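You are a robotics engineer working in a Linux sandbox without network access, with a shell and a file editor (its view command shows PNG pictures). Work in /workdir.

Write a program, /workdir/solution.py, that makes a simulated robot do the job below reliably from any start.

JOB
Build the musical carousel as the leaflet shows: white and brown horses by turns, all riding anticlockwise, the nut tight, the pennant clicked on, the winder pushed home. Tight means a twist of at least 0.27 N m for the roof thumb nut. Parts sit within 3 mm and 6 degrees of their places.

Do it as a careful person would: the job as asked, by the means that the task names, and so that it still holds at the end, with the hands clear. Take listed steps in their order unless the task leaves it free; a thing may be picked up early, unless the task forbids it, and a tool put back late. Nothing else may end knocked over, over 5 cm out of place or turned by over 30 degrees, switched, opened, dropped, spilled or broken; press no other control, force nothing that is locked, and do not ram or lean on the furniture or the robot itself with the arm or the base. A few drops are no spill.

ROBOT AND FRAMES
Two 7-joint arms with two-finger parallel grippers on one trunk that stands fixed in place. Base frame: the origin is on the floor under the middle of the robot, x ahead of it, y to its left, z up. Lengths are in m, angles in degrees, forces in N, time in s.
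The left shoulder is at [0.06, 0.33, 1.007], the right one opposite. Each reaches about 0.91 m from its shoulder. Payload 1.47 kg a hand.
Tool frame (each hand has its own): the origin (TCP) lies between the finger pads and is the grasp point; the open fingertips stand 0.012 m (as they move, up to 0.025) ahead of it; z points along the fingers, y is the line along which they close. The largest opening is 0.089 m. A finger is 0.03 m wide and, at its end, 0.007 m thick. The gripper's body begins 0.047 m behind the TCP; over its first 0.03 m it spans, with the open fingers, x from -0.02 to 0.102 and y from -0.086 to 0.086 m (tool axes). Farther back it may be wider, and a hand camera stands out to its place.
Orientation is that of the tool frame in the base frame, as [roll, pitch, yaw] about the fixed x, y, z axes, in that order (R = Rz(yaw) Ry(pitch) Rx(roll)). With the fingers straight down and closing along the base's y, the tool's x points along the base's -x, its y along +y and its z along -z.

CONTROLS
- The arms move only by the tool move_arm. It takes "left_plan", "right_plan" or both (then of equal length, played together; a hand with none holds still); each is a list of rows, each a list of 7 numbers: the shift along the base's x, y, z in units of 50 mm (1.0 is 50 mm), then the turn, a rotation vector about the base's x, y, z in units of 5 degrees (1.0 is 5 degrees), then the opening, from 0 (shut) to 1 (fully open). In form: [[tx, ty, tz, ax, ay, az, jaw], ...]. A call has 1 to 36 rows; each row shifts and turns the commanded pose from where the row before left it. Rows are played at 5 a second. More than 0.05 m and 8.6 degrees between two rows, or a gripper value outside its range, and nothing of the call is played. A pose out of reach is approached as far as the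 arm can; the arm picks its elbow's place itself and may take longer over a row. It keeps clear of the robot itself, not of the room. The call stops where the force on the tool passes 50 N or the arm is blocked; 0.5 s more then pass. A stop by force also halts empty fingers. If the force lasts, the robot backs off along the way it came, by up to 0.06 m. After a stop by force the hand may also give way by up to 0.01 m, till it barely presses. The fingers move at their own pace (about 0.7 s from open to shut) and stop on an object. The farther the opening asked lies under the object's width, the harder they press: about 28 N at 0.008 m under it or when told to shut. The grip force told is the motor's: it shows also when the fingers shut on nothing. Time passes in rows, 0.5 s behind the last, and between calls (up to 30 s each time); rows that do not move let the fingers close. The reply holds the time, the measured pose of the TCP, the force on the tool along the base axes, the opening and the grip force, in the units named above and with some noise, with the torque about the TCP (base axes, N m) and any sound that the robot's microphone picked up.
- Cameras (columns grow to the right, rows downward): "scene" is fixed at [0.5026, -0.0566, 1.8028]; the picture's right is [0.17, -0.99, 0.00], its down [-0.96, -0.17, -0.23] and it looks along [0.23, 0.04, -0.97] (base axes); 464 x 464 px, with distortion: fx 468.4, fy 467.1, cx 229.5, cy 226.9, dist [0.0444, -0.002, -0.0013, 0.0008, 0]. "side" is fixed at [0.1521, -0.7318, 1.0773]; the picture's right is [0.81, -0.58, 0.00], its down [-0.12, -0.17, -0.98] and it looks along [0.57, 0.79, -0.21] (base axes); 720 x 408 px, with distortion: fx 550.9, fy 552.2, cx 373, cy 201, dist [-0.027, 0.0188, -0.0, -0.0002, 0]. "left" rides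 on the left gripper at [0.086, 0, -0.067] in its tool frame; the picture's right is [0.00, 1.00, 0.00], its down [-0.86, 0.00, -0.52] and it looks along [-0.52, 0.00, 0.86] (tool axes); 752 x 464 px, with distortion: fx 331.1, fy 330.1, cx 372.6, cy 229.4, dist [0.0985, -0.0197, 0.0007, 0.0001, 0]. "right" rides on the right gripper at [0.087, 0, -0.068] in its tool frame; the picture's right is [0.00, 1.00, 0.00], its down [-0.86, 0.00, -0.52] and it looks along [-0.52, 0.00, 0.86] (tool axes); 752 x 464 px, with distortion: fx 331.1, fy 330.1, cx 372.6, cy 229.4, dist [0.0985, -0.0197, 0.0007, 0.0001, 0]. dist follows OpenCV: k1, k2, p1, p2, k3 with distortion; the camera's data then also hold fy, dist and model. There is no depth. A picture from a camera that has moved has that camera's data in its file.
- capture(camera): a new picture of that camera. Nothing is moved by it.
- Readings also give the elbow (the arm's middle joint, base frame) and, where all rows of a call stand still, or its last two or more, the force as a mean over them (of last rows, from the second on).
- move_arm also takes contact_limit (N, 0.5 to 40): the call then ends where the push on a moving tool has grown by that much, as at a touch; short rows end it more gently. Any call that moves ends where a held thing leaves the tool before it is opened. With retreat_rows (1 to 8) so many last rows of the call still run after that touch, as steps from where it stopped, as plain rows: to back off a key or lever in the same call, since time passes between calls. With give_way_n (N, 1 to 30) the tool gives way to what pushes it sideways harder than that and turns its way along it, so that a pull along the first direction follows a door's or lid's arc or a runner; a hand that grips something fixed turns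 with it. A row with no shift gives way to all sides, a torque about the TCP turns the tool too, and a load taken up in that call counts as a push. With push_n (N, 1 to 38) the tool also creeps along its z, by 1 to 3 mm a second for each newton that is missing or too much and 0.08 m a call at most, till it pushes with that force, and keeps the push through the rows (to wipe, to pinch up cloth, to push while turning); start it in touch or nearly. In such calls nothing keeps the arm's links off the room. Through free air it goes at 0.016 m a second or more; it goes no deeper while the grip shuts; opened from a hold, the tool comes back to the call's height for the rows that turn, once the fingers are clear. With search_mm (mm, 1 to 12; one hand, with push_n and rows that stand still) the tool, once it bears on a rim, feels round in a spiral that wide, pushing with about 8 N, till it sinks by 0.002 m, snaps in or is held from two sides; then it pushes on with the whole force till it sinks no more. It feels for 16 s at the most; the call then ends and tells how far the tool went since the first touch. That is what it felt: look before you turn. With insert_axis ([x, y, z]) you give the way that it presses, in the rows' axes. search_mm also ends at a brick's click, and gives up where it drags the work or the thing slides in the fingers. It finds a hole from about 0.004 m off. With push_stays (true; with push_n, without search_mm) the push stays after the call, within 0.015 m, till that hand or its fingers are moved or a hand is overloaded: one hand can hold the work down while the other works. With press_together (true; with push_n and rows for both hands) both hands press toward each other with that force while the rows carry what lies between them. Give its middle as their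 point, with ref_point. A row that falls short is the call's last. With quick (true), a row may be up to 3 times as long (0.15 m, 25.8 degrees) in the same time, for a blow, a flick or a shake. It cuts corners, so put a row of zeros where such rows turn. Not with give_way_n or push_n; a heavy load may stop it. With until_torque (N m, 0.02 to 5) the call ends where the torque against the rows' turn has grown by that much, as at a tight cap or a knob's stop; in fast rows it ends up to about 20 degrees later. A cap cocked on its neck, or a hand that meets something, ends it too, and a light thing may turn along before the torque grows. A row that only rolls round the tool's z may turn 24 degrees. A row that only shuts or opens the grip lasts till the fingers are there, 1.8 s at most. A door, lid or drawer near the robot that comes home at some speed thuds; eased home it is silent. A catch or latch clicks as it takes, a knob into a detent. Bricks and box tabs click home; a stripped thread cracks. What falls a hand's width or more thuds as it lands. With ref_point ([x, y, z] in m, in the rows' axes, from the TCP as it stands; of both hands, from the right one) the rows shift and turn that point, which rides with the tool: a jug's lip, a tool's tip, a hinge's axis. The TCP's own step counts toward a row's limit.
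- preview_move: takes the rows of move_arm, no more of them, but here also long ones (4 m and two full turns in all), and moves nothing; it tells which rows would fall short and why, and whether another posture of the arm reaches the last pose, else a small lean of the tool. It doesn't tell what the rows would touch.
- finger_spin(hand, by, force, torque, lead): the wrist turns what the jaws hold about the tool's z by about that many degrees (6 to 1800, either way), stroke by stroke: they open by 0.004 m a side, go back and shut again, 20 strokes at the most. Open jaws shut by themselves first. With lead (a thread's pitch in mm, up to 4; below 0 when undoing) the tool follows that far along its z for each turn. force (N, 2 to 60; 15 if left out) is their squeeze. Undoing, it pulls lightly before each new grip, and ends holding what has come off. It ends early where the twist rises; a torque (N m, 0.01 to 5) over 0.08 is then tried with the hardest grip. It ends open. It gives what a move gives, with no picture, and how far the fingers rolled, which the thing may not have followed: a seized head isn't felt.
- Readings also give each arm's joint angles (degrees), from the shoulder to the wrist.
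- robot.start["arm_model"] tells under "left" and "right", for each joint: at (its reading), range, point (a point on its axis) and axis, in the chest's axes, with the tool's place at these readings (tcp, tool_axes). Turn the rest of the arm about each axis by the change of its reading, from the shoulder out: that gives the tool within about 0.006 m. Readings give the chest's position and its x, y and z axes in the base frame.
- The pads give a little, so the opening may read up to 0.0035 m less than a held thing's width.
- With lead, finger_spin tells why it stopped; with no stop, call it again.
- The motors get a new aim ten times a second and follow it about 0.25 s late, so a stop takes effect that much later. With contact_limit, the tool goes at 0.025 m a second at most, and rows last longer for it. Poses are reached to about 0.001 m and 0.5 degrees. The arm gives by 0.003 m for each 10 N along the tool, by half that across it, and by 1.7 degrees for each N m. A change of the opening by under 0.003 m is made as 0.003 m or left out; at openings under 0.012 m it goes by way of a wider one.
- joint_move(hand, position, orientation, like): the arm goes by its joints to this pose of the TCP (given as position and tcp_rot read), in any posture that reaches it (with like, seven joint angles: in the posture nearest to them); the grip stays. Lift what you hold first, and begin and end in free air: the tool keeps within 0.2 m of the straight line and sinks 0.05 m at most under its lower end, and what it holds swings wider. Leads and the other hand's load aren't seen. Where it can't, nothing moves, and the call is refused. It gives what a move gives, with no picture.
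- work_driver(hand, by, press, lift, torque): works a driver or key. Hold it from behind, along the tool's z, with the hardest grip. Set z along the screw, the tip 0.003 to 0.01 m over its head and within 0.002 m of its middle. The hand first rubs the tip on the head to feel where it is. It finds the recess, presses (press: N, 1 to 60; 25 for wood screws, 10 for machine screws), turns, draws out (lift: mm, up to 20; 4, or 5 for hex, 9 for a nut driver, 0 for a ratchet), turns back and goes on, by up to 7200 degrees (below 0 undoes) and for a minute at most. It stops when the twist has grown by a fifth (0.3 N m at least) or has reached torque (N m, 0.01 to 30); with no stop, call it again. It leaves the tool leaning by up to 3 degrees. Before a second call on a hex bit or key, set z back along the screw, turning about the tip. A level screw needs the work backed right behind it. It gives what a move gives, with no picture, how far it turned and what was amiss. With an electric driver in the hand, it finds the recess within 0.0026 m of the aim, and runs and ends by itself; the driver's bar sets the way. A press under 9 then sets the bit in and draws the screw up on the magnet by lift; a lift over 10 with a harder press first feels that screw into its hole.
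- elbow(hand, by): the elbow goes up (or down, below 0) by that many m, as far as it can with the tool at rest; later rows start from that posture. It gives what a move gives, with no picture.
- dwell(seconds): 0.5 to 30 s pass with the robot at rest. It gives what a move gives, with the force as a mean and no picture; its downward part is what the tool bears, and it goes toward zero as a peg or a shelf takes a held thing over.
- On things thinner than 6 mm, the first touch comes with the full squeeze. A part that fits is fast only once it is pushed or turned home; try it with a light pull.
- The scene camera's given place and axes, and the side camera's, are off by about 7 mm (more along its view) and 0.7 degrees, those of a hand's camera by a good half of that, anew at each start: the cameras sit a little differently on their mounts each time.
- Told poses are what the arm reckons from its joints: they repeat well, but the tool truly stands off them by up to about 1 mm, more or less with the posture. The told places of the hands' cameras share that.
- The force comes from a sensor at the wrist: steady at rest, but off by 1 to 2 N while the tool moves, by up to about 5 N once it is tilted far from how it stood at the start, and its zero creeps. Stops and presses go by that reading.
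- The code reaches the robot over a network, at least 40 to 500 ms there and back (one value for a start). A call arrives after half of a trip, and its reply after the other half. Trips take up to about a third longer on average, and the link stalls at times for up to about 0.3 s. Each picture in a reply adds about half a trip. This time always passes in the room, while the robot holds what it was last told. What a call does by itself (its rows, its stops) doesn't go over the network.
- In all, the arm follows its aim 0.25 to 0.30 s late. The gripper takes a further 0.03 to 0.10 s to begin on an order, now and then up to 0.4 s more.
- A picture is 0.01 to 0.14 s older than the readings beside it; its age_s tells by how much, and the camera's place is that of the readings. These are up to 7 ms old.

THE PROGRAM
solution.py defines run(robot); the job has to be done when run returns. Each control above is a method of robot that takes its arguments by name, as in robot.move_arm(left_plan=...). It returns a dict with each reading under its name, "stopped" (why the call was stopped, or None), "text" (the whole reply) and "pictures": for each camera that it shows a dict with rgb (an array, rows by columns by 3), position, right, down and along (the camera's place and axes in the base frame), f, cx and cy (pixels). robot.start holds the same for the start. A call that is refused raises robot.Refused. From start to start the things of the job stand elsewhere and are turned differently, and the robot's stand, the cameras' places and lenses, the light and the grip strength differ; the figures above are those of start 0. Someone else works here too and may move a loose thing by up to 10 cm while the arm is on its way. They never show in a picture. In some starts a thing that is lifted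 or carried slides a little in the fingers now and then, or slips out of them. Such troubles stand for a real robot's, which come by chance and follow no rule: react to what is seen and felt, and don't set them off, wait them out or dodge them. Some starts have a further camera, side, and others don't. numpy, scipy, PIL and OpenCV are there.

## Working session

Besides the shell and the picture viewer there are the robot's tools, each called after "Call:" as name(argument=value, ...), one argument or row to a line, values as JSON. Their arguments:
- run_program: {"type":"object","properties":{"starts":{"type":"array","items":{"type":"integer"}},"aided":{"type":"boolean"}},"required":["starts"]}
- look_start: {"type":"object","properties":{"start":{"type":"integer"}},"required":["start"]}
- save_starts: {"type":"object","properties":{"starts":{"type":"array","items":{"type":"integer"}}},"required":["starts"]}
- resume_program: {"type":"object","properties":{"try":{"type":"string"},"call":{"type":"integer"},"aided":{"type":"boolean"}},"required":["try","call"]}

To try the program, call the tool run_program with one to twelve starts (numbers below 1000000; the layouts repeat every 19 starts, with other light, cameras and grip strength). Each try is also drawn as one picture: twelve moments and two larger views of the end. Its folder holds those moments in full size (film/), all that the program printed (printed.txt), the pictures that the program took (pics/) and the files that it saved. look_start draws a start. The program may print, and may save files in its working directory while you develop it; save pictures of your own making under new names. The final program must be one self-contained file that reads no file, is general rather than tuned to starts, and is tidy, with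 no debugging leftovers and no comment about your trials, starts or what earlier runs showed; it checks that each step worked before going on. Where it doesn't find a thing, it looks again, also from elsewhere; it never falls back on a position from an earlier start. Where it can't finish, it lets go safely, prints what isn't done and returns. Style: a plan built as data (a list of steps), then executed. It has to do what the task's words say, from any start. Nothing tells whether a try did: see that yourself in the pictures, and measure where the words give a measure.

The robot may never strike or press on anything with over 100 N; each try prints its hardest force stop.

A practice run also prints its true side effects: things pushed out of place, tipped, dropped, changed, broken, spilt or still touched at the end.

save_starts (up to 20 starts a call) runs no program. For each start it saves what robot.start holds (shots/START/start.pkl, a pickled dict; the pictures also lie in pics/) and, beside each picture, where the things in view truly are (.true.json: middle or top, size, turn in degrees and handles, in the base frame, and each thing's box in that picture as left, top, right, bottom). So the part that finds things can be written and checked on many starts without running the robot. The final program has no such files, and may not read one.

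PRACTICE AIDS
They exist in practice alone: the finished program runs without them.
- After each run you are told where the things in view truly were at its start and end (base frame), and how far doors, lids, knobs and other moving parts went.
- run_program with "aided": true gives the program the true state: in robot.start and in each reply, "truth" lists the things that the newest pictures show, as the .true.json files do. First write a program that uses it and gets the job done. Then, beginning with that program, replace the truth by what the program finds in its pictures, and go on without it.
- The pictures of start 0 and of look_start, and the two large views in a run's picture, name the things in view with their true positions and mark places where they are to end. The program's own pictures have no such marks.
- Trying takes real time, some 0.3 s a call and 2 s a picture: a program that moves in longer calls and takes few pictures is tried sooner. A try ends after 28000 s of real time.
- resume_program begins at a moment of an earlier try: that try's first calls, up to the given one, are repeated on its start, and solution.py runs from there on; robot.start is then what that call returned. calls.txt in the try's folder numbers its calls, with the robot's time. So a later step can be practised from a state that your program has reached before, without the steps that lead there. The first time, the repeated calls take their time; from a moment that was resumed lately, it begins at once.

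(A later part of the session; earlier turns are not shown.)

```bash
cd /workdir && cat src/c_vision.py
```

```text
# ---------------------------------------------------------------- seeing

# Mean and spread of log green, log red/green and log blue/green, relative to the felt's.
SHADES = {FELT: ((0, 0, 0), (0.3, 0.035, 0.035)), WOOD: ((0.3, 0.29, -0.21), (0.35, 0.05, 0.06)),
          PINK: ((-0.05, 0.57, 0.17), (0.45, 0.12, 0.05)), CREAM: ((0.6, 0.16, -0.01), (0.28, 0.05, 0.05)),
          BLUE: ((0.35, -0.12, 0.23), (0.35, 0.06, 0.05)), BRASS: ((-0.1, 0.34, -0.9), (0.5, 0.12, 0.2)),
          RED: ((-0.85, 1.05, -0.01), (0.45, 0.22, 0.08)), WHITE: ((0.45, 0.14, 0.04), (0.3, 0.04, 0.045)),
          BROWN: ((-0.4, 0.48, -0.26), (0.35, 0.09, 0.09)), NAVY: ((-0.45, -0.2, 0.55), (0.3, 0.15, 0.13)),
          STEEL: ((0.1, 0.19, 0.09), (0.45, 0.1, 0.04)), SILVER: ((0.6, 0.1, 0.09), (0.4, 0.06, 0.07)),
          HOLE: ((-1.3, 0.3, -0.4), (0.55, 0.5, 0.8))}
SHADE_TABLE = np.array([SHADES.get(colour, ((0, 0, 0), (9, 9, 9))) for colour in range(17)], np.float32)
SEEN, GONE = 0.45, 0.3


def likeness(shades, colours):
    """From 0 to 1: how well the shades fit these colours."""
    mean, spread = SHADE_TABLE[colours, 0], SHADE_TABLE[colours, 1]
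    return 1 / (1 + ((((shades - mean) / spread) ** 2).sum(axis=-1) / 8) ** 3)


class Camera:
    """What has been learnt about a camera: how it sits on its mount, and its colour cast."""

    def __init__(self):
        self.mount = np.eye(4)
        self.felt = np.log([100.0, 110.0, 100.0])


class View:
    """A picture with the place that it was taken from."""

    def __init__(self, picture, camera, fingers=(), told=None):
        self.camera, self.fingers = camera, list(fingers)
        self.image = np.asarray(picture["rgb"], np.float32)[..., :3]
        self.focal = np.array([picture["f"], picture.get("fy", picture["f"])])
        self.middle = np.array([picture["cx"], picture["cy"]])
        self.dist = np.array(picture.get("dist", np.zeros(5)), float)
        if told is None:
            axes = np.array([picture["right"], picture["down"], picture["along"]]).T
            told = shift(*picture["position"])
            told[:3, :3] = Rotation.from_matrix(axes).as_matrix()
        self.told, self.jitter = told, np.eye(4)

    @property
    def pose(self):
        return self.told @ self.camera.mount @ self.jitter

    @property
    def eye(self):
        return self.pose[:3, 3]

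    def project(self, points):
        local = apply(inv(self.pose), points)
        depth = np.maximum(local[..., 2], 1e-4)
        x, y = np.clip(local[..., 0] / depth, -1.4, 1.4), np.clip(local[..., 1] / depth, -1.1, 1.1)
        k1, k2, p1, p2, k3 = self.dist
        rr = x * x + y * y
        scale = 1 + rr * (k1 + rr * (k2 + rr * k3))
        bent = np.stack([x * scale + 2 * p1 * x * y + p2 * (rr + 2 * x * x),
                         y * scale + p1 * (rr + 2 * y * y) + 2 * p2 * x * y], axis=-1)
        return bent * self.focal + self.middle

    def rays(self, pixels):
        flat = ((np.asarray(pixels, float) - self.middle) / self.focal).reshape(-1, 1, 2)
        straight = cv2.undistortPoints(flat, np.eye(3), self.dist)[:, 0]
        return unit(np.c_[straight, np.ones(len(straight))] @ self.pose[:3, :3].T)

    def shows(self, pixels, margin=3):
        size = np.array(self.image.shape[1::-1])
        return ((pixels >= margin) & (pixels < size - 1 - margin)).all(axis=-1)

    def shades(self, rgb):
        red, green, blue = np.moveaxis(np.log(rgb + 4) - self.camera.felt, -1, 0)
        return np.stack([green, red - green, np.maximum(blue - green, -1)], axis=-1).astype(np.float32)

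    def on_level(self, pixels, height):
        """The points at this height that the pixels show; nan where they look above it."""
        rays = self.rays(pixels)
        reach = (height - self.eye[2]) / np.where(np.abs(rays[:, 2]) < 1e-9, 1e-9, rays[:, 2])
        return self.eye + np.where(reach > 0, reach, np.nan)[:, None] * rays


def sample(image, pixels):
    """The image's values at a grid of pixel positions."""
    return cv2.remap(image, pixels.astype(np.float32), None, cv2.INTER_LINEAR,
                     borderMode=cv2.BORDER_REPLICATE)


@dataclass
class Outline:
    """Points on a body's visible edges, with the colours to be expected on both sides."""
    view: View
    body: Body
    points: np.ndarray
    normals: np.ndarray
    colours: np.ndarray
    found: np.ndarray = None
    weights: np.ndarray = None

    def misses(self):
        pixels = self.view.project(apply(self.body.pose, self.points))
        return ((self.found - pixels) * self.normals).sum(axis=1)


def outline_of(view, body, others, density=4.0):
    if not view.shows(view.project(apply(body.pose, body.surface[::5]))).any():
        return Outline(view, body, np.zeros((0, 3)), np.zeros((0, 2)), np.zeros((0, 2), int))
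    eye = apply(inv(body.pose), view.eye)
    edges = [edge for solid in body.solids
             for edge in solid.edges(eye, density * norm(eye - solid.centre) / view.focal[0])]
    points, directions = (np.concatenate(column) for column in zip(*edges))
    pixels = view.project(apply(body.pose, points))
    ahead = view.project(apply(body.pose, points + 0.1 * MM * directions)) - pixels
    normals = unit(ahead[:, ::-1] * [1, -1])
    keep = view.shows(pixels, 6)
    points, pixels, normals = points[keep], pixels[keep], normals[keep]
    if not len(points):
        return Outline(view, body, points, normals, np.zeros((0, 2), int))
    probes = pixels[:, None] + np.array([-2.0, -0.35, 0.35, 2.0])[:, None] * normals[:, None]
    scene = [body] + [b for b in others if b is not body] + view.fingers
    depth, colours, owners = (v.reshape(-1, 4) for v in cast(scene, view.eye, view.rays(probes)))
    depth = np.minimum(depth, 9.0)
    distance = norm(points - eye)
    keep = ((np.abs(depth[:, 1:3] - distance[:, None]).min(axis=1) < 0.03 * distance)
            & (depth[:, 1:3].min(axis=1) > 0.97 * distance)
            & (owners[:, 1:3] == 0).any(axis=1) & (colours != HIDDEN).all(axis=1)
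            & (colours[:, 0] == colours[:, 1]) & (colours[:, 2] == colours[:, 3])
            & ((colours[:, 1] != colours[:, 2]) | (np.ptp(depth[:, 1:3], axis=1) > 8 * MM)))
    return Outline(view, body, points[keep], normals[keep], colours[keep, 1:3])


def match_edges(outline, reach):
    """Looks for the picture's edge across each point of the outline, within so many pixels."""
    view = outline.view
    pixels = view.project(apply(outline.body.pose, outline.points))
    steps = np.arange(-reach - 3, reach + 3.1, 0.5)
    grid = pixels[:, None] + steps[:, None] * outline.normals[:, None]
    profiles = sample(view.image, grid)
    slope = 2 * norm(gaussian_filter1d(profiles, 1.2, axis=1, order=1))
    rows, inner = np.arange(len(pixels)), np.arange(6, len(steps) - 6)
    peaks = (slope[:, inner] >= slope[:, inner - 1]) & (slope[:, inner] > slope[:, inner + 1])
    quality = peaks * slope[:, inner] ** 2 / (slope[:, inner] ** 2 + 9.0 ** 2)
    shades = view.shades(gaussian_filter1d(profiles, 1.0, axis=1))
    for side, offset in enumerate((-4, 4)):
        own, other = outline.colours[:, side, None], outline.colours[:, 1 - side, None]
        telling = (own != other) & ~np.isin(other, (ANY, MIRROR, HOLE))
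        beside = shades[:, inner + offset]
        quality *= (0.3 + 0.7 * likeness(beside, own)) * (1 - 0.5 * telling * likeness(beside, other))
    choice = (quality * np.exp(-0.5 * (steps[inner] / reach) ** 2)).argmax(axis=1)
    at = inner[choice]
    before, here, after = slope[rows, at - 1], slope[rows, at], slope[rows, at + 1]
    fine = np.clip(0.5 * (after - before) / np.maximum(2 * here - before - after, 1e-6), -0.5, 0.5)
    outline.found = pixels + (steps[at] + 0.5 * fine)[:, None] * outline.normals
    outline.weights = quality[rows, choice]


class Free:
    """Lets a fit change a pose: a body's, a camera's mount or a view's jitter.

    The spreads (mm and degrees) say how far it may well be off, along and about the
    axes of `about`, a frame given relative to the pose.
    """

    def __init__(self, thing, shifts, turns, about=np.eye(4)):
        self.thing, self.about = thing, about
        self.field = {Camera: "mount", View: "jitter"}.get(type(thing), "local")
        self.spread = np.r_[np.ones(3) * shifts * MM, np.radians(np.ones(3) * turns)]
        self.first, self.change = getattr(thing, self.field), np.zeros(6)

    def move(self, step):
        self.change += step
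        change = self.change * self.spread
        motion = shift(*change[:3]) @ turn(*np.degrees(change[3:]))
        setattr(self.thing, self.field, self.first @ self.about @ motion @ inv(self.about))

    def effect(self, outline, places, gradient):
        """How the outline's points move across their edges for each unit of change."""
        if outline.body.rides_on(self.thing):
            frame, sign = self.thing.pose @ self.about, 1
        elif self.thing is outline.view or self.thing is outline.view.camera:
            frame, sign = outline.view.pose @ self.about, -1
        else:
            return np.zeros((len(places), 6))
        axes = frame[:3, :3] @ turn(*np.degrees(-self.change[3:] * self.spread[3:]))[:3, :3]
        moment = np.cross(places - frame[:3, 3], gradient)
        return sign * np.c_[gradient @ axes, moment @ axes] * self.spread


def fit(views, bodies, frees, others=(), reaches=(8, 5, 3, 2), density=4.0):
    """Moves the free poses till the bodies' outlines lie on the pictures' edges."""
    outlines = []
    for reach in reaches:
        outlines = [outline_of(view, body, [*bodies, *others], density)
                    for view in views for body in bodies]
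        outlines = [outline for outline in outlines if len(outline.points)]
        for outline in outlines:
            match_edges(outline, reach)
        for tolerance in (0.7 * reach, 0.4 * reach, 0.25 * reach):
            matrix = np.eye(6 * len(frees))
            pull = -np.concatenate([free.change for free in frees])
            for outline in outlines:
                places = apply(outline.body.pose, outline.points)
                moved = outline.view.project(places[:, None] + 1e-5 * np.eye(3))
                moved -= outline.view.project(places)[:, None]
                gradient = (moved * outline.normals[:, None]).sum(axis=2) / 1e-5
                effect = np.hstack([free.effect(outline, places, gradient) for free in frees])
                misses = outline.misses()
                doubt = (0.5 ** 2 + (0.2 * MM * norm(gradient)) ** 2) * max(1, len(misses) / 25)
                weights = outline.weights / (1 + (misses / tolerance) ** 2) ** 2 / doubt
                matrix += effect.T @ (effect * weights[:, None])
                pull += effect.T @ (weights * misses)
            for free, step in zip(frees, np.linalg.solve(matrix, pull).reshape(-1, 6)):
                free.move(step)
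    return outlines


def edge_marks(views, body, others):
    """From 0 to 1 for each point of the body's outline: whether the pictures show it where it should be."""
    marks = [np.zeros(0)]
    for view in views:
        outline = outline_of(view, body, others, 2.5)
        if len(outline.points):
            match_edges(outline, 2)
            marks.append(np.minimum(outline.weights / 0.4, 1) / (1 + (outline.misses() / 1.3) ** 4))
    return np.concatenate(marks)


def agreement(views, body, others):
    """From 0 to 1: how surely the pictures show the body."""
    marks = edge_marks(views, body, others)
    return marks.sum() / (len(marks) + 3)


def has_gone(views, body, others):
    """Whether the pictures show the body's place well, but not the body."""
    marks = edge_marks(views, body, others)
    return (marks.sum() + 15) / (len(marks) + 15) < GONE


def refit(views, part, others):
    """Fits a part that may have shifted or swung by more than its edges' spacing; gives its agreement."""
    believed, tried = part.local, []
    nudges = np.random.default_rng(0).normal(0, 1.2, (16, 6))
    for nudge, off, reaches in [(0, 1, (3, 2)), (0, 3, (10, 6, 3, 2)), *[(n, 4, (10, 6, 3, 2)) for n in nudges]]:
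        part.local = believed
        free = part.free(off)
        free.move(nudge)
        fit(views, [part], [free], others, reaches)
        tried.append((agreement(views, part, others) + 0.04 * (not tried), part.local))
        if len(tried) >= 2 and max(score for score, _ in tried) > 0.68:
            break
    score, part.local = max(tried, key=lambda each: each[0])
    log("REFIT", np.array([s for s, _ in tried]))
    return score


def best_views(views, body, count=4):
    """The views that show the body's middle from nearest."""
    middle = apply(body.pose, body.surface.mean(axis=0))
    return sorted(views, key=lambda view: norm(view.eye - middle) - view.shows(view.project(middle), 20))[:count]


def marks_of(body, lie, richness=1):
    """Points of each colour that show when the body lies so; those of the commonest colour first."""
    surface, lying = apply(lie, body.surface), [Body(body.name, body.solids, lie)]
    random, points, colours = np.random.default_rng(0), [], []
    for eye in np.array([(0, 0, 1), (1, 0, 1), (0, 1, 1), (-1, 0, 1), (0, -1, 1)]):
        rays = unit(random.uniform(surface.min(axis=0), surface.max(axis=0), (400 * richness, 3)) - eye)
        depth, colour, _ = cast(lying, eye, rays)
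        plain = ~np.isin(colour, (ANY, MIRROR, HOLE))
        points.append(eye + rays[plain] * depth[plain, None])
        colours.append(colour[plain])
    points, colours = np.concatenate(points), np.concatenate(colours)
    counts = np.sqrt(richness * np.bincount(colours)).astype(int)
    chosen = np.concatenate([random.permutation(np.flatnonzero(colours == colour))[:counts[colour]]
                             for colour in np.argsort(-counts)])
    return points[chosen], colours[chosen]


class Search:
    """Looks for a body's colours in those parts of the pictures that the known bodies leave open."""

    def __init__(self, views, known):
        self.maps = []
        for view in views:
            pixels = np.indices(view.image.shape[1::-1]).T[::4, ::4]
            free = cast(known + view.fingers, view.eye, view.rays(pixels))[2] < 0
            free = cv2.erode(free.reshape(pixels.shape[:2]).astype(np.float32), None)
            self.maps.append((view, view.shades(view.image), free))

    def support(self, points, colours):
        """From 0 to 1, for each row of points: how well the pictures show them in these colours."""
        total, seen = 0, 0.4 * len(colours)
        for view, shades, free in self.maps:
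            pixels = view.project(points)
            shown = view.shows(pixels) * sample(free, pixels / 4)
            total += (likeness(sample(shades, pixels), colours) * shown).sum(axis=1)
            seen += shown.sum(axis=1)
        return total / seen

    def scan(self, points, colours, places, yaws):
        """The best support and its yaw for each place."""
        scores = np.array([self.support(places[:, None] + apply(turn(z=yaw), points), colours) for yaw in yaws])
        return scores.max(axis=0), yaws[scores.argmax(axis=0)]

    def guesses(self, body, lie, grid, yaws, count=3):
        """The best supported poses of the body, lying so at one of a grid of places."""
        points, colours = marks_of(body, lie)
        main = points[colours == colours[0]]
        anchor = main[norm(main - main.mean(axis=0)).argmin()]
        size = np.ptp(points[:, :2], axis=0).min()
        grid = grid[::1 + int(size / 0.08), ::1 + int(size / 0.08)].reshape(-1, 3)
        rough = np.concatenate([self.support(some[:, None] + anchor * UP, colours[:1])
                                for some in np.array_split(grid, 4)])
        places = grid[np.argsort(-rough)[:int(300 + 6000 * size)]]
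        scores, turned = self.scan(points - anchor + anchor * UP, colours, places, yaws)
        for _ in range(count):
            best = scores.argmax()
            origin = places[best] - apply(turn(z=turned[best]), anchor - anchor * UP)
            scores[norm(places - places[best]) < max(size, 30 * MM)] = 0
            around = grid[np.argsort(norm(grid - origin))[:80]]
            fine, yaw = self.scan(points, colours, around, yaws)
            yield fine.max(), shift(*around[fine.argmax()]) @ turn(z=yaw[fine.argmax()]) @ lie

    def best_turned(self, body):
        """The body's pose, turned on the spot as the pictures support best."""
        place = shift(*body.pose[:3, 3])
        points, colours = marks_of(body, inv(place) @ body.pose, richness=10)
        turns = [place @ turn(z=yaw) for yaw in range(0, 360, 2)]
        best = self.support(np.array([apply(turned, points) for turned in turns]), colours).argmax()
        return turns[best] @ inv(place) @ body.pose


def felt_patches(view):
    """The poses of patches of one colour that have the felt's size."""
    cell = 4 * MM
    y, x = np.meshgrid(np.arange(-0.9, 0.9, cell), np.arange(0, 1.3, cell))
    pixels = view.project(np.stack([x, y, np.full_like(x, FELT_HEIGHT)], axis=-1))
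    tints = view.shades(cv2.blur(sample(view.image, pixels), (2, 2)))[..., 1:]
    left = view.shows(pixels)
    for _ in range(8):
        values, counts = np.unique((tints[left] / 0.03).round(), axis=0, return_counts=True)
        alike = view.shows(pixels) & (norm(tints - 0.03 * values[counts.argmax()]) < 0.09)
        left &= ~alike
        solid = cv2.morphologyEx(alike.astype(np.uint8), cv2.MORPH_OPEN, np.ones((3, 3)))
        labels = cv2.connectedComponents(solid)[1]
        if labels.any():
            patch = np.argwhere(labels == np.bincount(labels[labels > 0]).argmax())
            (row, column), sides, angle = cv2.minAreaRect(patch.astype(np.float32))
            if np.allclose(np.sort(sides) * cell, np.sort(FELT_SIZE), atol=0.035):
                yaw = wrap(angle + 90 * (sides[0] < sides[1]) + 90, 180) - 90
                yield shift(row * cell, column * cell - 0.9, FELT_HEIGHT) @ turn(z=yaw)


def learn_felt(views, things):
    """Takes the cameras' colour cast from the felt."""
    for camera in {view.camera for view in views}:
        shown = []
        for view in (view for view in views if view.camera is camera):
            rows, columns = np.indices(view.image.shape[:2])[:, ::6, ::6].reshape(2, -1)
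            colours = cast(things + view.fingers, view.eye, view.rays(np.c_[columns, rows]))[1]
            shown.append(view.image[rows, columns][colours == FELT])
        if sum(map(len, shown)) > 50:
            camera.felt = np.log(np.median(np.concatenate(shown), axis=0) + 4)
```

```bash
cd /workdir && cat src/d_arm.py src/e_bench.py
```

```text
# ---------------------------------------------------------------- the arms

WIDEST = 89 * MM
STILL = [0] * 6
HAND_CAMERA = shift(0.0865, 0, -0.068) @ turn(z=90) @ turn(x=-31.13)


class Trouble(Exception):
    """A step didn't go as it should."""


def leaning(heading, tilt):
    """The tool turned so that its fingers point down and by `tilt` toward `heading`.

    The hand's camera looks toward `heading`, 31 degrees higher than the fingers.
    """
    return turn(z=heading) @ turn(y=180 - tilt)


def heading_of(pose):
    return yaw_of(pose @ turn(y=180))


def looking_at(point, heading, tilt, distance):
    """The tool's pose that has the point in the middle of the hand camera's picture."""
    return shift(*point) @ leaning(heading, tilt) @ shift(*-apply(HAND_CAMERA, distance * UP))


def fingertips(opening):
    """How far the fingertips stand ahead of the TCP: the fingers swing on 55 mm links."""
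    return np.sqrt(0.055 ** 2 - (0.0355 - (WIDEST - opening) / 2) ** 2) - 0.030


def slabs(*levels):
    return Block([(x, y, z) for xs, ys, z in levels for x in xs for y in ys], HIDDEN)


@lru_cache(maxsize=None)
def gripper_solids(opening_mm):
    """The fingers, their links, the body with the box on its back, the camera and its stalk."""
    half, tip = opening_mm / 2, fingertips(opening_mm * MM) / MM
    solids = []
    for s in (-1, 1):
        solids += [slabs(((-15, 15), (s * half, s * (half + 7.5)), tip),
                         ((-15, 15), (s * half, s * (half + 16)), tip - 40)),
                   slabs(((-16, 16), (s * half, s * (half + 20)), tip - 38),
                         ((-16, 16), (s * 14, s * (60 + 0.6 * half)), -42),
                         ((-16, 16), (s * 14, s * (60 + 0.6 * half)), -70))]
    return solids + [slabs(((-20, 29), (-53, 53), -47), ((-38, 38), (-48, 48), -155)),
                     slabs(((-40, 40), (-52, 40), -155), ((-40, 40), (-52, 40), -230)),
                     box((-58, -30), (-35, 35), (-122, -84), HIDDEN),
                     upright([(71, -86), (98, -69), (109, -90), (83, -107)], (-14, 14), HIDDEN),
                     upright([(34, -131), (34, -119), (76, -93), (82, -101)], (-6, 6), HIDDEN)]


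def headroom(pose, opening):
    """How far the gripper stays above the felt."""
    return min(apply(pose, solid.corners)[:, 2].min() for solid in gripper_solids(round(opening / MM))) - FELT_HEIGHT


def envelope(part):
    directions = unit(np.array(np.meshgrid(*[np.arange(-2, 3)] * 3)).reshape(3, -1).T)
    return Block(part.surface[np.unique((part.surface @ directions.T).argmax(axis=0))] / MM, ANY, part.local)


def strain(joints):
    """From 0 to 1 as the elbow or the wrist nears the end of its easy range."""
    return np.abs((joints[3:] - [98, 0, 86, 0]) / [62, 120, 64, 165]).max()


class Chain:
    """An arm's joints, to tell which poses it reaches at ease with the elbow up."""

    def __init__(self, start, side):
        model = start["arm_model"][side]
        chest = shift(*start["chest position"])
        chest[:3, :3] = np.array(start["chest axes"]).T
        self.at = np.array(model["at"])
        self.points = apply(chest, model["point"])
        self.axes = unit(np.array(model["axis"]) @ chest[:3, :3].T)
        self.tool = chest @ shift(*model["tcp"])
        self.tool[:3, :3] = chest[:3, :3] @ np.array(model["tool_axes"]).T

    def forward(self, joints):
        turns = Rotation.from_rotvec(self.axes * np.radians(joints - self.at)[:, None]).as_matrix()
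        pose, points, axes = np.eye(4), [], []
        for point, axis, rotation in zip(self.points, self.axes, turns):
            points.append(apply(pose, point))
            axes.append(pose[:3, :3] @ axis)
            joint = shift(*(point - rotation @ point))
            joint[:3, :3] = rotation
            pose = pose @ joint
        return pose @ self.tool, np.array(points), np.array(axes)

    def bearing(self, pose):
        """The direction from the shoulder to the wrist."""
        x, y, _ = apply(pose, -0.247 * UP) - self.points[0]
        return np.degrees(np.arctan2(y, x))

    def wound(self, pose):
        """The tool's heading, counted so that it never passes the last joint's stop."""
        return self.bearing(pose) + wrap(heading_of(pose) - self.bearing(pose) - 180)

    def posture(self, pose, seed=None):
        """Joint angles for the pose, or None where the arm would be stretched or cramped."""
        sense, bearing = np.sign(self.axes[0, 2]), self.bearing(pose)
        joints = np.array([sense * bearing, 30, 0, 85, 0, 65, sense * (bearing - self.wound(pose))]
                          if seed is None else seed, float)
        for _ in range(20):
            now, points, axes = self.forward(joints)
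            error = np.r_[pose[:3, 3] - now[:3, 3], 0.3 * np.radians(rotvec(pose @ inv(now)))]
            if norm(error) < 0.5 * MM:
                return joints if strain(joints) < 1 else None
            effect = np.r_[np.cross(axes, now[:3, 3] - points).T, 0.3 * axes.T] * [1, 1, 0, 1, 1, 1, 1]
            step = effect.T @ np.linalg.solve(effect @ effect.T + 1e-4 * np.eye(6), error)
            joints += np.degrees(step) * min(1, 0.4 / np.abs(step).max())
        return None


class Hand:
    """One arm with its gripper and camera.  `error` is how the tool was last seen off its told pose."""

    def __init__(self, robot, side):
        self.robot, self.side = robot, side
        self.chain, self.camera = Chain(robot.start, side), Camera()
        self.outward = 1 if side == "left" else -1
        self.rest = shift(0.5, 0.48 * self.outward, 1.03) @ leaning(-120 * self.outward, 0)
        self.error, self.held, self.gripped = np.eye(4), None, 0.0
        self.take_in(robot.start)
        self.opening = self.width

    def read(self, name):
        return np.array(self.reply[f"{self.side}_{name}"], float)

    def take_in(self, reply):
        self.reply = reply
        self.told, self.width = shift(*self.read("position")), float(self.read("width"))
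        self.told[:3, :3] = Rotation.from_euler("xyz", self.read("tcp_rot"), degrees=True).as_matrix()

    @property
    def pose(self):
        return self.error @ self.told

    @property
    def gripper(self):
        return Body("gripper", gripper_solids(round(self.width / MM)), self.pose)

    @property
    def forearm(self):
        elbow, _, wrist = self.chain.forward(self.read("joint angles"))[1][3:6]
        length, pose = norm(wrist - elbow) / MM, shift(*elbow)
        pose[:3, :3] = Rotation.align_vectors(wrist - elbow, UP)[0].as_matrix()
        profile = [(0, -60, HIDDEN), (60, -40, HIDDEN), (60, length + 40, HIDDEN), (0, length + 60)]
        return Body("forearm", [Lathe(profile)], pose, spacing=0.02)

    @property
    def load(self):
        """A block round what the hand holds, in the tool's frame."""
        return envelope(self.held) if self.held else None

    def bringing(self, pose):
        """The tool's pose that has the held part at this pose."""
        return pose @ inv(self.held.local)

    def play(self, rows, **options):
        """Plays the rows; tells why they were cut short, or None."""
        jaw = float(np.clip(self.opening / WIDEST, 0, 1))
        for first in range(0, len(rows), 36):
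            plan = [[float(value) for value in row] + [jaw] for row in rows[first:first + 36]]
            self.take_in(self.robot.move_arm(**{f"{self.side}_plan": plan}, **options))
            if self.held and self.width < self.gripped - 5 * MM:
                part, self.held = self.held, None
                part.attach(None if part.parent is self else part.parent)
                raise Trouble(f"the {part.name} slipped out of the fingers")
            if self.reply["stopped"]:
                return self.reply["stopped"]
        return None

    def move(self, *goals, pace=0.045, spin=8.5, pause=0, **options):
        """Goes straight from goal to goal, in rows of `pace` m and `spin` degrees at most."""
        rows = []
        for start, goal in zip((self.pose, *goals), goals):
            move, twist = goal[:3, 3] - start[:3, 3], rotvec(goal @ inv(start))
            count = int(max(norm(move) / pace, norm(twist) / spin)) + 1
            rows += [[*move / count / 0.05, *twist / count / 5]] * count
        return self.play(rows + [STILL] * pause, **options)

    def settle(self, goal, point=(0, 0, 0)):
        """Goes to a nearby pose, with this point of the tool's frame as exactly as the arm's steps allow."""
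        if np.abs(rotvec(goal @ inv(self.pose))).max() > 0.5:
            self.move(goal, pace=0.01, pause=1)
        for gain in (1, 0.8, 0.6, 0.6):
            off = apply(goal, point) - apply(self.pose, point)
            if norm(off) < 0.6 * MM:
                break
            self.move(shift(*gain * off) @ self.pose, pace=0.01, pause=1)

    def circle(self, point, goal):
        """Goes round the upright through the point to a pose."""
        angle = self.chain.wound(self.pose) - self.chain.wound(goal)
        yaws = np.linspace(angle, 0, 2 + int(abs(angle) / 7.5))[1:]
        self.move(*[shift(*point) @ turn(z=yaw) @ shift(*-point) @ goal for yaw in yaws], pause=1)
        self.move(goal, pause=1)

    def feel(self, goal):
        """Goes slowly to a nearby pose; tells whether nothing stood in the way."""
        return any(not self.move(goal, pace=0.005, contact_limit=4) or norm((goal - self.pose)[:3, 3]) < 1.5 * MM
                   for _ in range(2))

    def torque_about(self, point):
        """The torque on the tool at rest, about the upright through the point."""
        self.take_in(self.robot.dwell(seconds=0.5))
        return (self.read("ft_torque") + np.cross(self.pose[:3, 3] - point, self.read("mean force")))[2]

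    def jaws(self, opening):
        self.opening = opening
        self.play([STILL] * 2)

    def swing(self, goal):
        """Goes to a pose in free air by the joints, which also sets the elbow upright."""
        angles = Rotation.from_matrix(goal[:3, :3]).as_euler("xyz", degrees=True)
        self.take_in(self.robot.joint_move(hand=self.side, position=goal[:3, 3].tolist(),
                                           orientation=angles.tolist(),
                                           like=self.chain.posture(goal).tolist()))

    def look(self):
        picture = self.robot.capture(camera=self.side)["pictures"][self.side]
        fingers = Body("fingers", gripper_solids(round(self.width / MM))[:5], self.told)
        return View(picture, self.camera, [fingers], self.told @ HAND_CAMERA)

    def clearance(self, pose, opening, points, joints=None, load=None):
        """The least distance of the gripper, its load and the forearm from the points, up to 0.05 m."""
        solids = gripper_solids(round(opening / MM)) + ([load] if load else [])
        local = apply(inv(pose), points[((points - apply(pose, -0.07 * UP)) ** 2).sum(axis=1) < 0.24 ** 2])
        least = 0.05
        for solid in solids:
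            near = local[((local - solid.centre) ** 2).sum(axis=1) < (solid.radius + least) ** 2]
            least = min(least, solid.distance(near))
        if joints is not None:
            elbow, _, wrist = self.chain.forward(joints)[1][3:6]
            arm = np.linspace(elbow, wrist, 8)
            high = points[points[:, 2] > arm[:, 2].min() - 0.12][::3]
            least = min(least, norm(high[:, None] - arm).min(initial=1.0) - 0.07)
        return least

    def between(self, start, goal, pace=0.03):
        """Poses on the straight way, turning the way round that the wrist allows."""
        swing = self.chain.wound(goal) - self.chain.wound(start)
        lean = rotvec(inv(turn(z=swing) @ start) @ goal)
        move = goal[:3, 3] - start[:3, 3]
        count = int(np.ceil(max(norm(move) / pace, (abs(swing) + norm(lean)) / 7.9) - 1e-6))
        upright_start = shift(*-start[:3, 3]) @ start
        return [shift(*(start[:3, 3] + share * move)) @ turn(z=share * swing) @ upright_start
                @ turn(*share * lean) for share in np.arange(1, count + 1) / max(count, 1)]

    def route(self, goal, points):
        """The shortest way to the goal over some stops in free air that keeps clear of the points, or None."""
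        start, load = self.pose, self.load
        margins = [self.clearance(end, self.opening, points, self.chain.posture(end), load) - 2 * MM
                   for end in (start, goal)]

        def passable(poses):
            joints = None
            for pose in poses:
                margin = min(0.02, *[least + 0.15 * max(0, norm(pose[:3, 3] - end[:3, 3]) - 0.04)
                                     for least, end in zip(margins, (start, goal))])
                joints = self.chain.posture(pose, joints)
                if joints is None or self.clearance(pose, self.opening, points, joints, load) < margin:
                    return False
            return True

        stops = []
        for end in (start, goal):
            places = [end[:3, 3] + rise * way for rise in (0.04, 0.09, 0.15, 0.22) for way in (UP, -end[:3, 2])]
            places += product((0.54, 0.62), self.outward * np.array([-0.1, 0.05, 0.2, 0.35]), (0.9, 1.0, 1.08))
            stops += [shift(*(place - end[:3, 3])) @ end for place in places]
        stops = [start, goal] + [stop for stop in stops if passable([stop])]
        spots = np.array([[*stop[:3, 3], self.chain.wound(stop) / 300] for stop in stops])
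        lengths, legs = norm(spots[:, None] - spots) + 0.03, {}
        for _ in range(400):
            before, path = dijkstra(lengths, indices=0, return_predecessors=True)[1], [1]
            while path[0] > 0:
                path.insert(0, before[path[0]])
            if path[0] < 0:
                break
            for a, b in zip(path, path[1:]):
                if (a, b) not in legs:
                    legs[a, b] = passable(self.between(stops[a], stops[b], 0.012))
                    lengths[a, b] *= legs[a, b]
            if all(legs[leg] for leg in zip(path, path[1:])):
                return [pose for a, b in zip(path, path[1:]) for pose in self.between(stops[a], stops[b]) + [stops[b]]]
        return None

# ---------------------------------------------------------------- the workbench

# What each hand looks at first: how far out and back on the board, heading, tilt and distance.
SURVEY = [(0.2, -0.04, 90, -10, 0.26), (0.2, -0.02, 20, 5, 0.28), (0.13, -0.02, -90, 0, 0.3),
          (0.05, -0.03, -55, 25, 0.3), (0.19, -0.05, -165, -22, 0.31)]


class Bench:
    """The two hands, and the board with the parts as far as they have been found."""

    def __init__(self, robot):
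        self.robot, self.hands = robot, [Hand(robot, side) for side in ("left", "right")]
        self.overhead, self.parts = Camera(), kit()
        self.board, self.leaflet, self.stands = Body("board", BOARD), Body("leaflet", LEAFLET, spacing=0.03), []

    @property
    def things(self):
        return [body for body in (self.board, *self.stands, *self.parts.values()) if body.pose is not None]

    def other(self, hand):
        return self.hands[hand is self.hands[0]]

    # ------------------------------------------------------------ getting about

    def obstacles(self, hand, without=()):
        """Points on all that the hand has to keep clear of."""
        bodies = [body for body in (*self.things[1:], self.leaflet) if body not in (hand.held, *without)]
        if self.other(hand) not in without:
            bodies += [self.other(hand).gripper, self.other(hand).forearm]
        return np.concatenate([apply(body.pose, body.surface) for body in bodies])

    def travel(self, hand, goal, *keep_off):
        poses = hand.route(goal, np.concatenate([self.obstacles(hand), *keep_off]))
        if poses is None:
            raise Trouble(f"the {hand.side} hand has no free way")
        if hand.move(*poses, pause=1):
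            raise Trouble(f"the {hand.side} hand was stopped on its way")
        if norm((goal - hand.pose)[:3, 3]) > 8 * MM or norm(rotvec(goal @ inv(hand.pose))) > 4:
            raise Trouble(f"the {hand.side} hand fell short of its aim")

    def park(self, hand):
        if norm(hand.pose[:3, 3] - hand.rest[:3, 3]) > 0.02:
            self.travel(hand, hand.rest)

    def stand_back(self):
        """Opens the hands a little, draws them back from whatever they are at, and parks them."""
        for hand in self.hands:
            hand.held = None
            hand.jaws(min(hand.width + 8 * MM, WIDEST))
            if hand.clearance(hand.pose, hand.opening, self.obstacles(hand)) < 0.01:
                hand.move(hand.pose @ BACK_OFF, pace=0.005, contact_limit=8)
        for hand in self.hands * 2:
            with suppress(Trouble):
                self.park(hand)

    def watch(self, hand, point, across=None):
        """Brings a free hand to where its camera sees the point, best at right angles to a heading."""
        points, hiding = self.obstacles(hand), self.things + [self.other(hand).gripper]
        hand.opening, choices = WIDEST, []
        for heading, tilt, distance in product(range(0, 360, 15), (15, 30, 45), (0.2, 0.24, 0.28)):
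            pose = looking_at(point, heading, tilt, distance)
            askew = 0 if across is None else np.cos(np.radians(heading - across)) ** 2
            swing = abs(hand.chain.wound(pose) - hand.chain.wound(hand.pose)) / 360
            choices.append((2 * askew + 5 * distance + abs(tilt - 30) / 100 + swing / 2, pose))
        for _, pose in sorted(choices, key=lambda choice: choice[0]):
            eye = (pose @ HAND_CAMERA)[:3, 3]
            if headroom(pose, hand.opening) < 0.03 or hand.clearance(pose, hand.opening, points) < 0.03:
                continue
            if cast(hiding, eye, unit(point - eye)[None])[0][0] > norm(point - eye) - 0.03:
                joints = hand.chain.posture(pose)
                if joints is None or hand.clearance(pose, hand.opening, points, joints) < 0.02:
                    continue
                poses = hand.route(pose, points)
                if poses and not hand.move(*poses, pause=1):
                    return True
        return False

    # ------------------------------------------------------------ finding things

    def look(self, hand, *watched):
        """Takes a picture; learns from it where the hand truly is, and how the parts have shifted."""
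        view = hand.look()
        view.fingers += [self.other(hand).gripper, self.other(hand).forearm]
        held = [each.held for each in self.hands if each.held]
        still = [thing for thing in self.things if thing not in held]
        frees = [thing.free(0.7 if thing in watched else 0.05) for thing in still if isinstance(thing, Part)]
        fit([view], still, [Free(view, 1, 0.1), *frees], held, (8, 5, 3, 2), density=6)
        hand.error = view.pose @ inv(view.told @ hand.camera.mount)
        view.fingers[0].pose = hand.pose
        return view

    def expect_all_in_place(self, views):
        for part in self.parts.values():
            if not part.parent and has_gone(views, part, self.things):
                raise Trouble(f"the {part.name} isn't where it was")

    def look_down(self):
        return View(self.robot.capture(camera="scene")["pictures"]["scene"], self.overhead)

    def overviews(self):
        """Pictures of the whole table: from above, then from each hand held high."""
        yield self.look_down()
        for hand in self.hands:
            hand.swing(looking_at((0.75, 0.05 * hand.outward, FELT_HEIGHT), 180, -20, 0.52))
            view = hand.look()
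            hand.swing(hand.rest)
            yield view

    def find_board(self):
        for view in self.overviews():
            for self.board.pose in list(felt_patches(view)):
                learn_felt([view], [self.board])
                fit([view], [self.board], [Free(self.board, 10, (0, 0, 3))])
                self.leaflet.pose = self.board.pose
                if agreement([view], self.board, []) > 0.5 and self.locate(self.parts["drum"], [view]):
                    return view
        raise Trouble("the board with the drum is not to be seen")

    def locate(self, part, views):
        """Searches the pictures for a loose part; tells whether it was found."""
        part.pose = None
        others, yaws = self.things, yaw_of(self.board.pose) + np.arange(0, max(part.period, 1), 15.0)
        x, y = np.meshgrid(*[np.arange(-half, half, 2.5 * MM) for half in FELT_SIZE / 2 + 0.03])
        places = apply(self.board.pose, np.stack([x, y, 0 * x], axis=-1)) * [1, 1, 0] + FELT_HEIGHT * UP
        search = Search(views, others[1:] + [self.leaflet])
        guesses = [guess for lie in part.lies for guess in search.guesses(part, lie, places, yaws)]
        best, best_pose = SEEN, None
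        for support, part.pose in guesses:
            if support > max(0.2, *[0.75 * guess[0] for guess in guesses]):
                showing = best_views(views, part)
                fit(showing, [part], [part.free(5)], others, (8, 5, 3), density=6)
                if part.period:
                    part.pose = search.best_turned(part)
                fit(showing, [part], [part.free(5)], others, (5, 3, 2), density=6)
                score = agreement(showing, part, others)
                if score > best:
                    best, best_pose = score, part.pose
        part.pose = best_pose
        return best_pose is not None

    def tour(self, look):
        """Pictures of the board from both hands, which stay well above whatever may stand on it."""
        drum = self.parts["drum"]
        x, y = np.meshgrid(*np.linspace(-FELT_SIZE / 2, FELT_SIZE / 2, 30).T)
        unknown = np.r_[apply(self.board.pose, np.c_[x.ravel(), y.ravel(), np.full(x.size, 0.1)]),
                        apply(drum.pose, Lathe([(45, 100, ANY), (45, 215, ANY), (0, 215)]).surface(0.01))]
        views = []
        for hand in self.hands:
            for out, back, heading, tilt, distance in SURVEY:
                point = apply(self.board.pose, (-hand.outward * out, back, 0))
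                point[2] = FELT_HEIGHT
                with suppress(Trouble):
                    self.travel(hand, looking_at(point, hand.outward * heading, tilt, distance), unknown)
                    views.append(look(hand))
            self.travel(hand, hand.rest, unknown)
        return views

    def calibrate(self, views, reaches):
        """Fits the cameras' mounts together with all that has been found."""
        found = [part for part in self.parts.values() if part.pose is not None]
        frees = [Free(hand.camera, 6, 0.6) for hand in self.hands] + [Free(self.overhead, 20, 1.5)]
        frees += [Free(self.board, (6, 6, 1), (0, 0, 1))] + [part.free(5) for part in found]
        fit(views, [self.board, *found], frees, self.stands, reaches, density=7)
        learn_felt(views, self.things)

    def survey(self):
        for hand in self.hands:
            hand.swing(hand.rest)
        overview, views = self.find_board(), self.tour(Hand.look)
        learn_felt(views, self.things)
        drum = self.parts["drum"]
        rough = drum.pose[:3, 3]
        nearest_first = sorted(views, key=lambda view: -unit(rough - view.eye) @ view.pose[:3, 2])
        if not any(self.locate(drum, [view]) for view in nearest_first):
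            raise Trouble("the hands' cameras don't show the drum")
        correction = shift(*(drum.pose[:3, 3] - rough)[:2], FELT_HEIGHT - self.board.pose[2, 3])
        self.board.pose = self.leaflet.pose = correction @ self.board.pose
        if overview.camera is self.overhead:
            self.overhead.mount = inv(overview.told) @ correction @ overview.told
        self.calibrate(views + [overview], (16, 11, 7, 4))
        for part in self.parts.values():
            if self.locate(part, views) and part.stand:
                place = shift(*part.pose[:2, 3], self.board.pose[2, 3]) @ turn(z=yaw_of(part.pose))
                self.stands.append(Body("stand", part.stand, place))
        self.calibrate(views + [overview], (4, 2))

    def review(self):
        """Looks the board over again, and searches for the loose parts that aren't where they were."""
        views, lost = self.tour(self.look), []
        for part in self.parts.values():
            if not part.parent and (part.pose is None or refit(best_views(views, part, 2), part, self.things) < SEEN):
                lost.append(part)
        for part in lost:
            part.pose = None
        for part in lost:
            if not self.locate(part, views):
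                raise Trouble(f"the {part.name} is not to be found")
            log("FOUND", part.name, fmt(part.pose)); near(part)
```

```bash
cd /workdir && cat src/f_grip.py src/y_plan.py src/z_run.py
```

```text
# ---------------------------------------------------------------- choosing a grip

ALL_ROUND = range(0, 360, 10)
BACK_OFF = shift(z=-0.06)


@dataclass
class Grip:
    """The tool's pose in the part's frame, the part's width there, and the openings to take and leave it."""
    tool: np.ndarray
    width: float
    wide: float
    loose: float


def grips(width, corner, headings, tilts, inset=0, play=(16, 8)):
    """Grips whose lowest finger corner lies `inset` short of the point `corner`; all in mm."""
    return [Grip(shift(*np.array(corner) * MM) @ turn(z=heading) @ shift(-np.sign(tilt) * inset * MM)
                 @ leaning(0, tilt) @ shift(-np.sign(tilt) * 15 * MM, 0, -fingertips(width * MM)),
                 width * MM, (width + play[0]) * MM, (width + play[1]) * MM)
            for tilt in tilts for heading in headings]


def awkwardness(hand, stations, limit):
    """How near the arm comes to its limits and to obstacles at these (pose, opening, points)."""
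    total = 0
    for pose, opening, points in stations:
        joints = hand.chain.posture(pose)
        if joints is None or headroom(pose, opening) < 1 * MM:
            return np.inf
        total += 0.5 * strain(joints) ** 6 + 3 * MM / max(hand.clearance(pose, opening, points, joints), 1e-6)
        if total > limit:
            return np.inf
    return total


def fits(grip, part):
    """Whether the fingers touch the part nowhere but where they grip it."""
    points = apply(inv(grip.tool), part.surface)
    return all(solid.distance(points) > 0 for opening in (grip.width + 2.5 * MM, grip.loose, grip.wide)
               for solid in gripper_solids(round(opening / MM)))


def choose_grip(bench, step, hands):
    """The hand, grip and seat with which the part is best taken and set in."""
    part, base = bench.parts[step.part], bench.parts[step.base]
    possible = [grip for grip in step.grips if fits(grip, part)]
    best, choice = 11.0, None
    for hand in hands:
        points = bench.obstacles(hand, without=[part, bench.other(hand)])
        for grip, seat in product(possible, step.seats(part, base)):
            take, leave = part.pose @ grip.tool, base.pose @ seat @ grip.tool
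            swing = abs(hand.chain.wound(take) - hand.chain.wound(leave))
            cost = swing / 600 + 2 * (swing > 15) + 3 * (swing > 200)
            cost += 2 * max(0, -hand.outward * part.pose[1, 3])
            cost += awkwardness(hand, [(leave, grip.loose, points), (take, grip.wide, points),
                                       (step.before(base.pose @ seat) @ grip.tool, grip.width, points),
                                       (leave @ BACK_OFF, grip.loose, points),
                                       (take @ BACK_OFF, grip.wide, points)], best - cost)
            if cost < best:
                best, choice = cost, (hand, grip, seat)
    if choice is None:
        raise Trouble(f"no hand can take the {part.name} and set it in")
    return choice


def easy_stroke(hand, place, grip, angle):
    """The grip turned anticlockwise round a place, in steps of 6 degrees, over the arc that strains the arm least."""
    poses = sorted((turn(z=yaw) @ grip.tool for yaw in range(0, 360, 6)),
                   key=lambda pose: hand.chain.wound(place @ pose))
    postures = [hand.chain.posture(place @ pose) for pose in poses]
    strains = np.array([1.5 if joints is None else strain(joints) for joints in postures])
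    count = angle // 6 + 1
    first = np.convolve(strains ** 8, np.ones(count), "valid").argmin()
    if strains.min() > 1:
        raise Trouble(f"the {hand.side} hand doesn't reach the nut")
    return [poses[index] for index in range(first, first + count) if strains[index] < 1]

# ---------------------------------------------------------------- the plan

def on_spindle(height):
    return shift(z=height * MM), SPINDLE_TOP / MM - height


def in_socket(angle):
    """A horse's seat: seen from above, it heads anticlockwise round the platform."""
    return turn(z=angle) @ shift(SOCKET_RADIUS, 0, 4 * MM) @ turn(z=90), 12.3


def by_hub(height, tilts, inset=0):
    return grips(23.5, (0, 0, height), range(0, 360, 30), tilts, inset)


BY_KNOB = [grip for tilt, inset in ((20, 8), (30, 4), (40, 0))
           for grip in grips(11.8, (0, 0, 68), ALL_ROUND, (tilt, -tilt), inset)]
BY_WINGS = grips(28, (24, 0, -11), [180], [25]) + grips(28, (21.5, 0, -11), [180], [35])
HOLD_WINDER = Step(Task.grasp, "winder", "drum", shift(73.6 * MM, 0, 24 * MM), 0, BY_WINGS, way=(1, 0, 0))
PLAN = [
    Step(Task.set_in, "movement", "drum", shift(29.6 * MM, 0, 12 * MM), 7,
         grips(39.5, (3, 0, 11), (0, 180), (20, 25, 30, 35), play=(14, 5))),
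    Step(Task.set_in, "winder", "drum", shift(73.6 * MM, 0, 24 * MM), 18, BY_WINGS, way=(1, 0, 0)),
    Step(Task.set_in, "cover", "drum", *on_spindle(40), by_hub(5.7, [40])),
    Step(Task.set_in, "platform", "drum", *on_spindle(55), by_hub(6.5, [40])),
    Step(Task.mount, "first brown horse", "platform", *in_socket(90), BY_KNOB),
    Step(Task.mount, "first white horse", "platform", *in_socket(180), BY_KNOB),
    Step(Task.mount, "second white horse", "platform", *in_socket(0), BY_KNOB),
    Step(Task.mount, "second brown horse", "platform", *in_socket(270), BY_KNOB),
    Step(Task.set_in, "column", "drum", *on_spindle(73),
         grips(25.5, (0, 0, 68), range(0, 360, 30), (30, 35, 40), inset=1)),
    Step(Task.set_in, "roof", "drum", *on_spindle(159), by_hub(27, (30, 40), inset=1)),
    Step(Task.screw_on, "nut", "drum", *on_spindle(200), by_hub(2, [-25], inset=6)),
    Step(Task.tighten, "nut", "drum", shift(z=200 * MM), 0, by_hub(-2, [-60], inset=-10)),
    Step(Task.click_on, "pennant", "drum", shift(z=216 * MM), 8, grips(12.8, (0, 0, 3), ALL_ROUND, (25, 35), inset=2)),
]
LEEWAYS = (0.75, 0.9, 1)


def carry_out(bench, step):
    """Does a step; after a mishap it takes stock and begins the step anew."""
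    for tries, leeway in enumerate(LEEWAYS, 1):
        task = Task(bench, step, leeway)
        try:
            return step.action(task)
        except Trouble as trouble:
            checkpoint("trouble")
            with suppress(Trouble):
                task.give_up()
            if tries == len(LEEWAYS):
                raise
            print(f"Once more, since {trouble}.")
            bench.stand_back()
            bench.review()


def run(robot):
    bench, to_do = Bench(robot), list(PLAN)
    try:
        bench.survey(); bench.left = len(to_do); checkpoint("surveyed")
        while to_do:
            carry_out(bench, to_do[0])
            to_do.pop(0); bench.left = len(to_do); checkpoint("done")
        print("The carousel is built.")
    except (Trouble, robot.Refused) as trouble:
        print(f"Stopped, since {trouble}.  Not done: {', '.join(map(str, to_do))}.")
    bench.stand_back()
```

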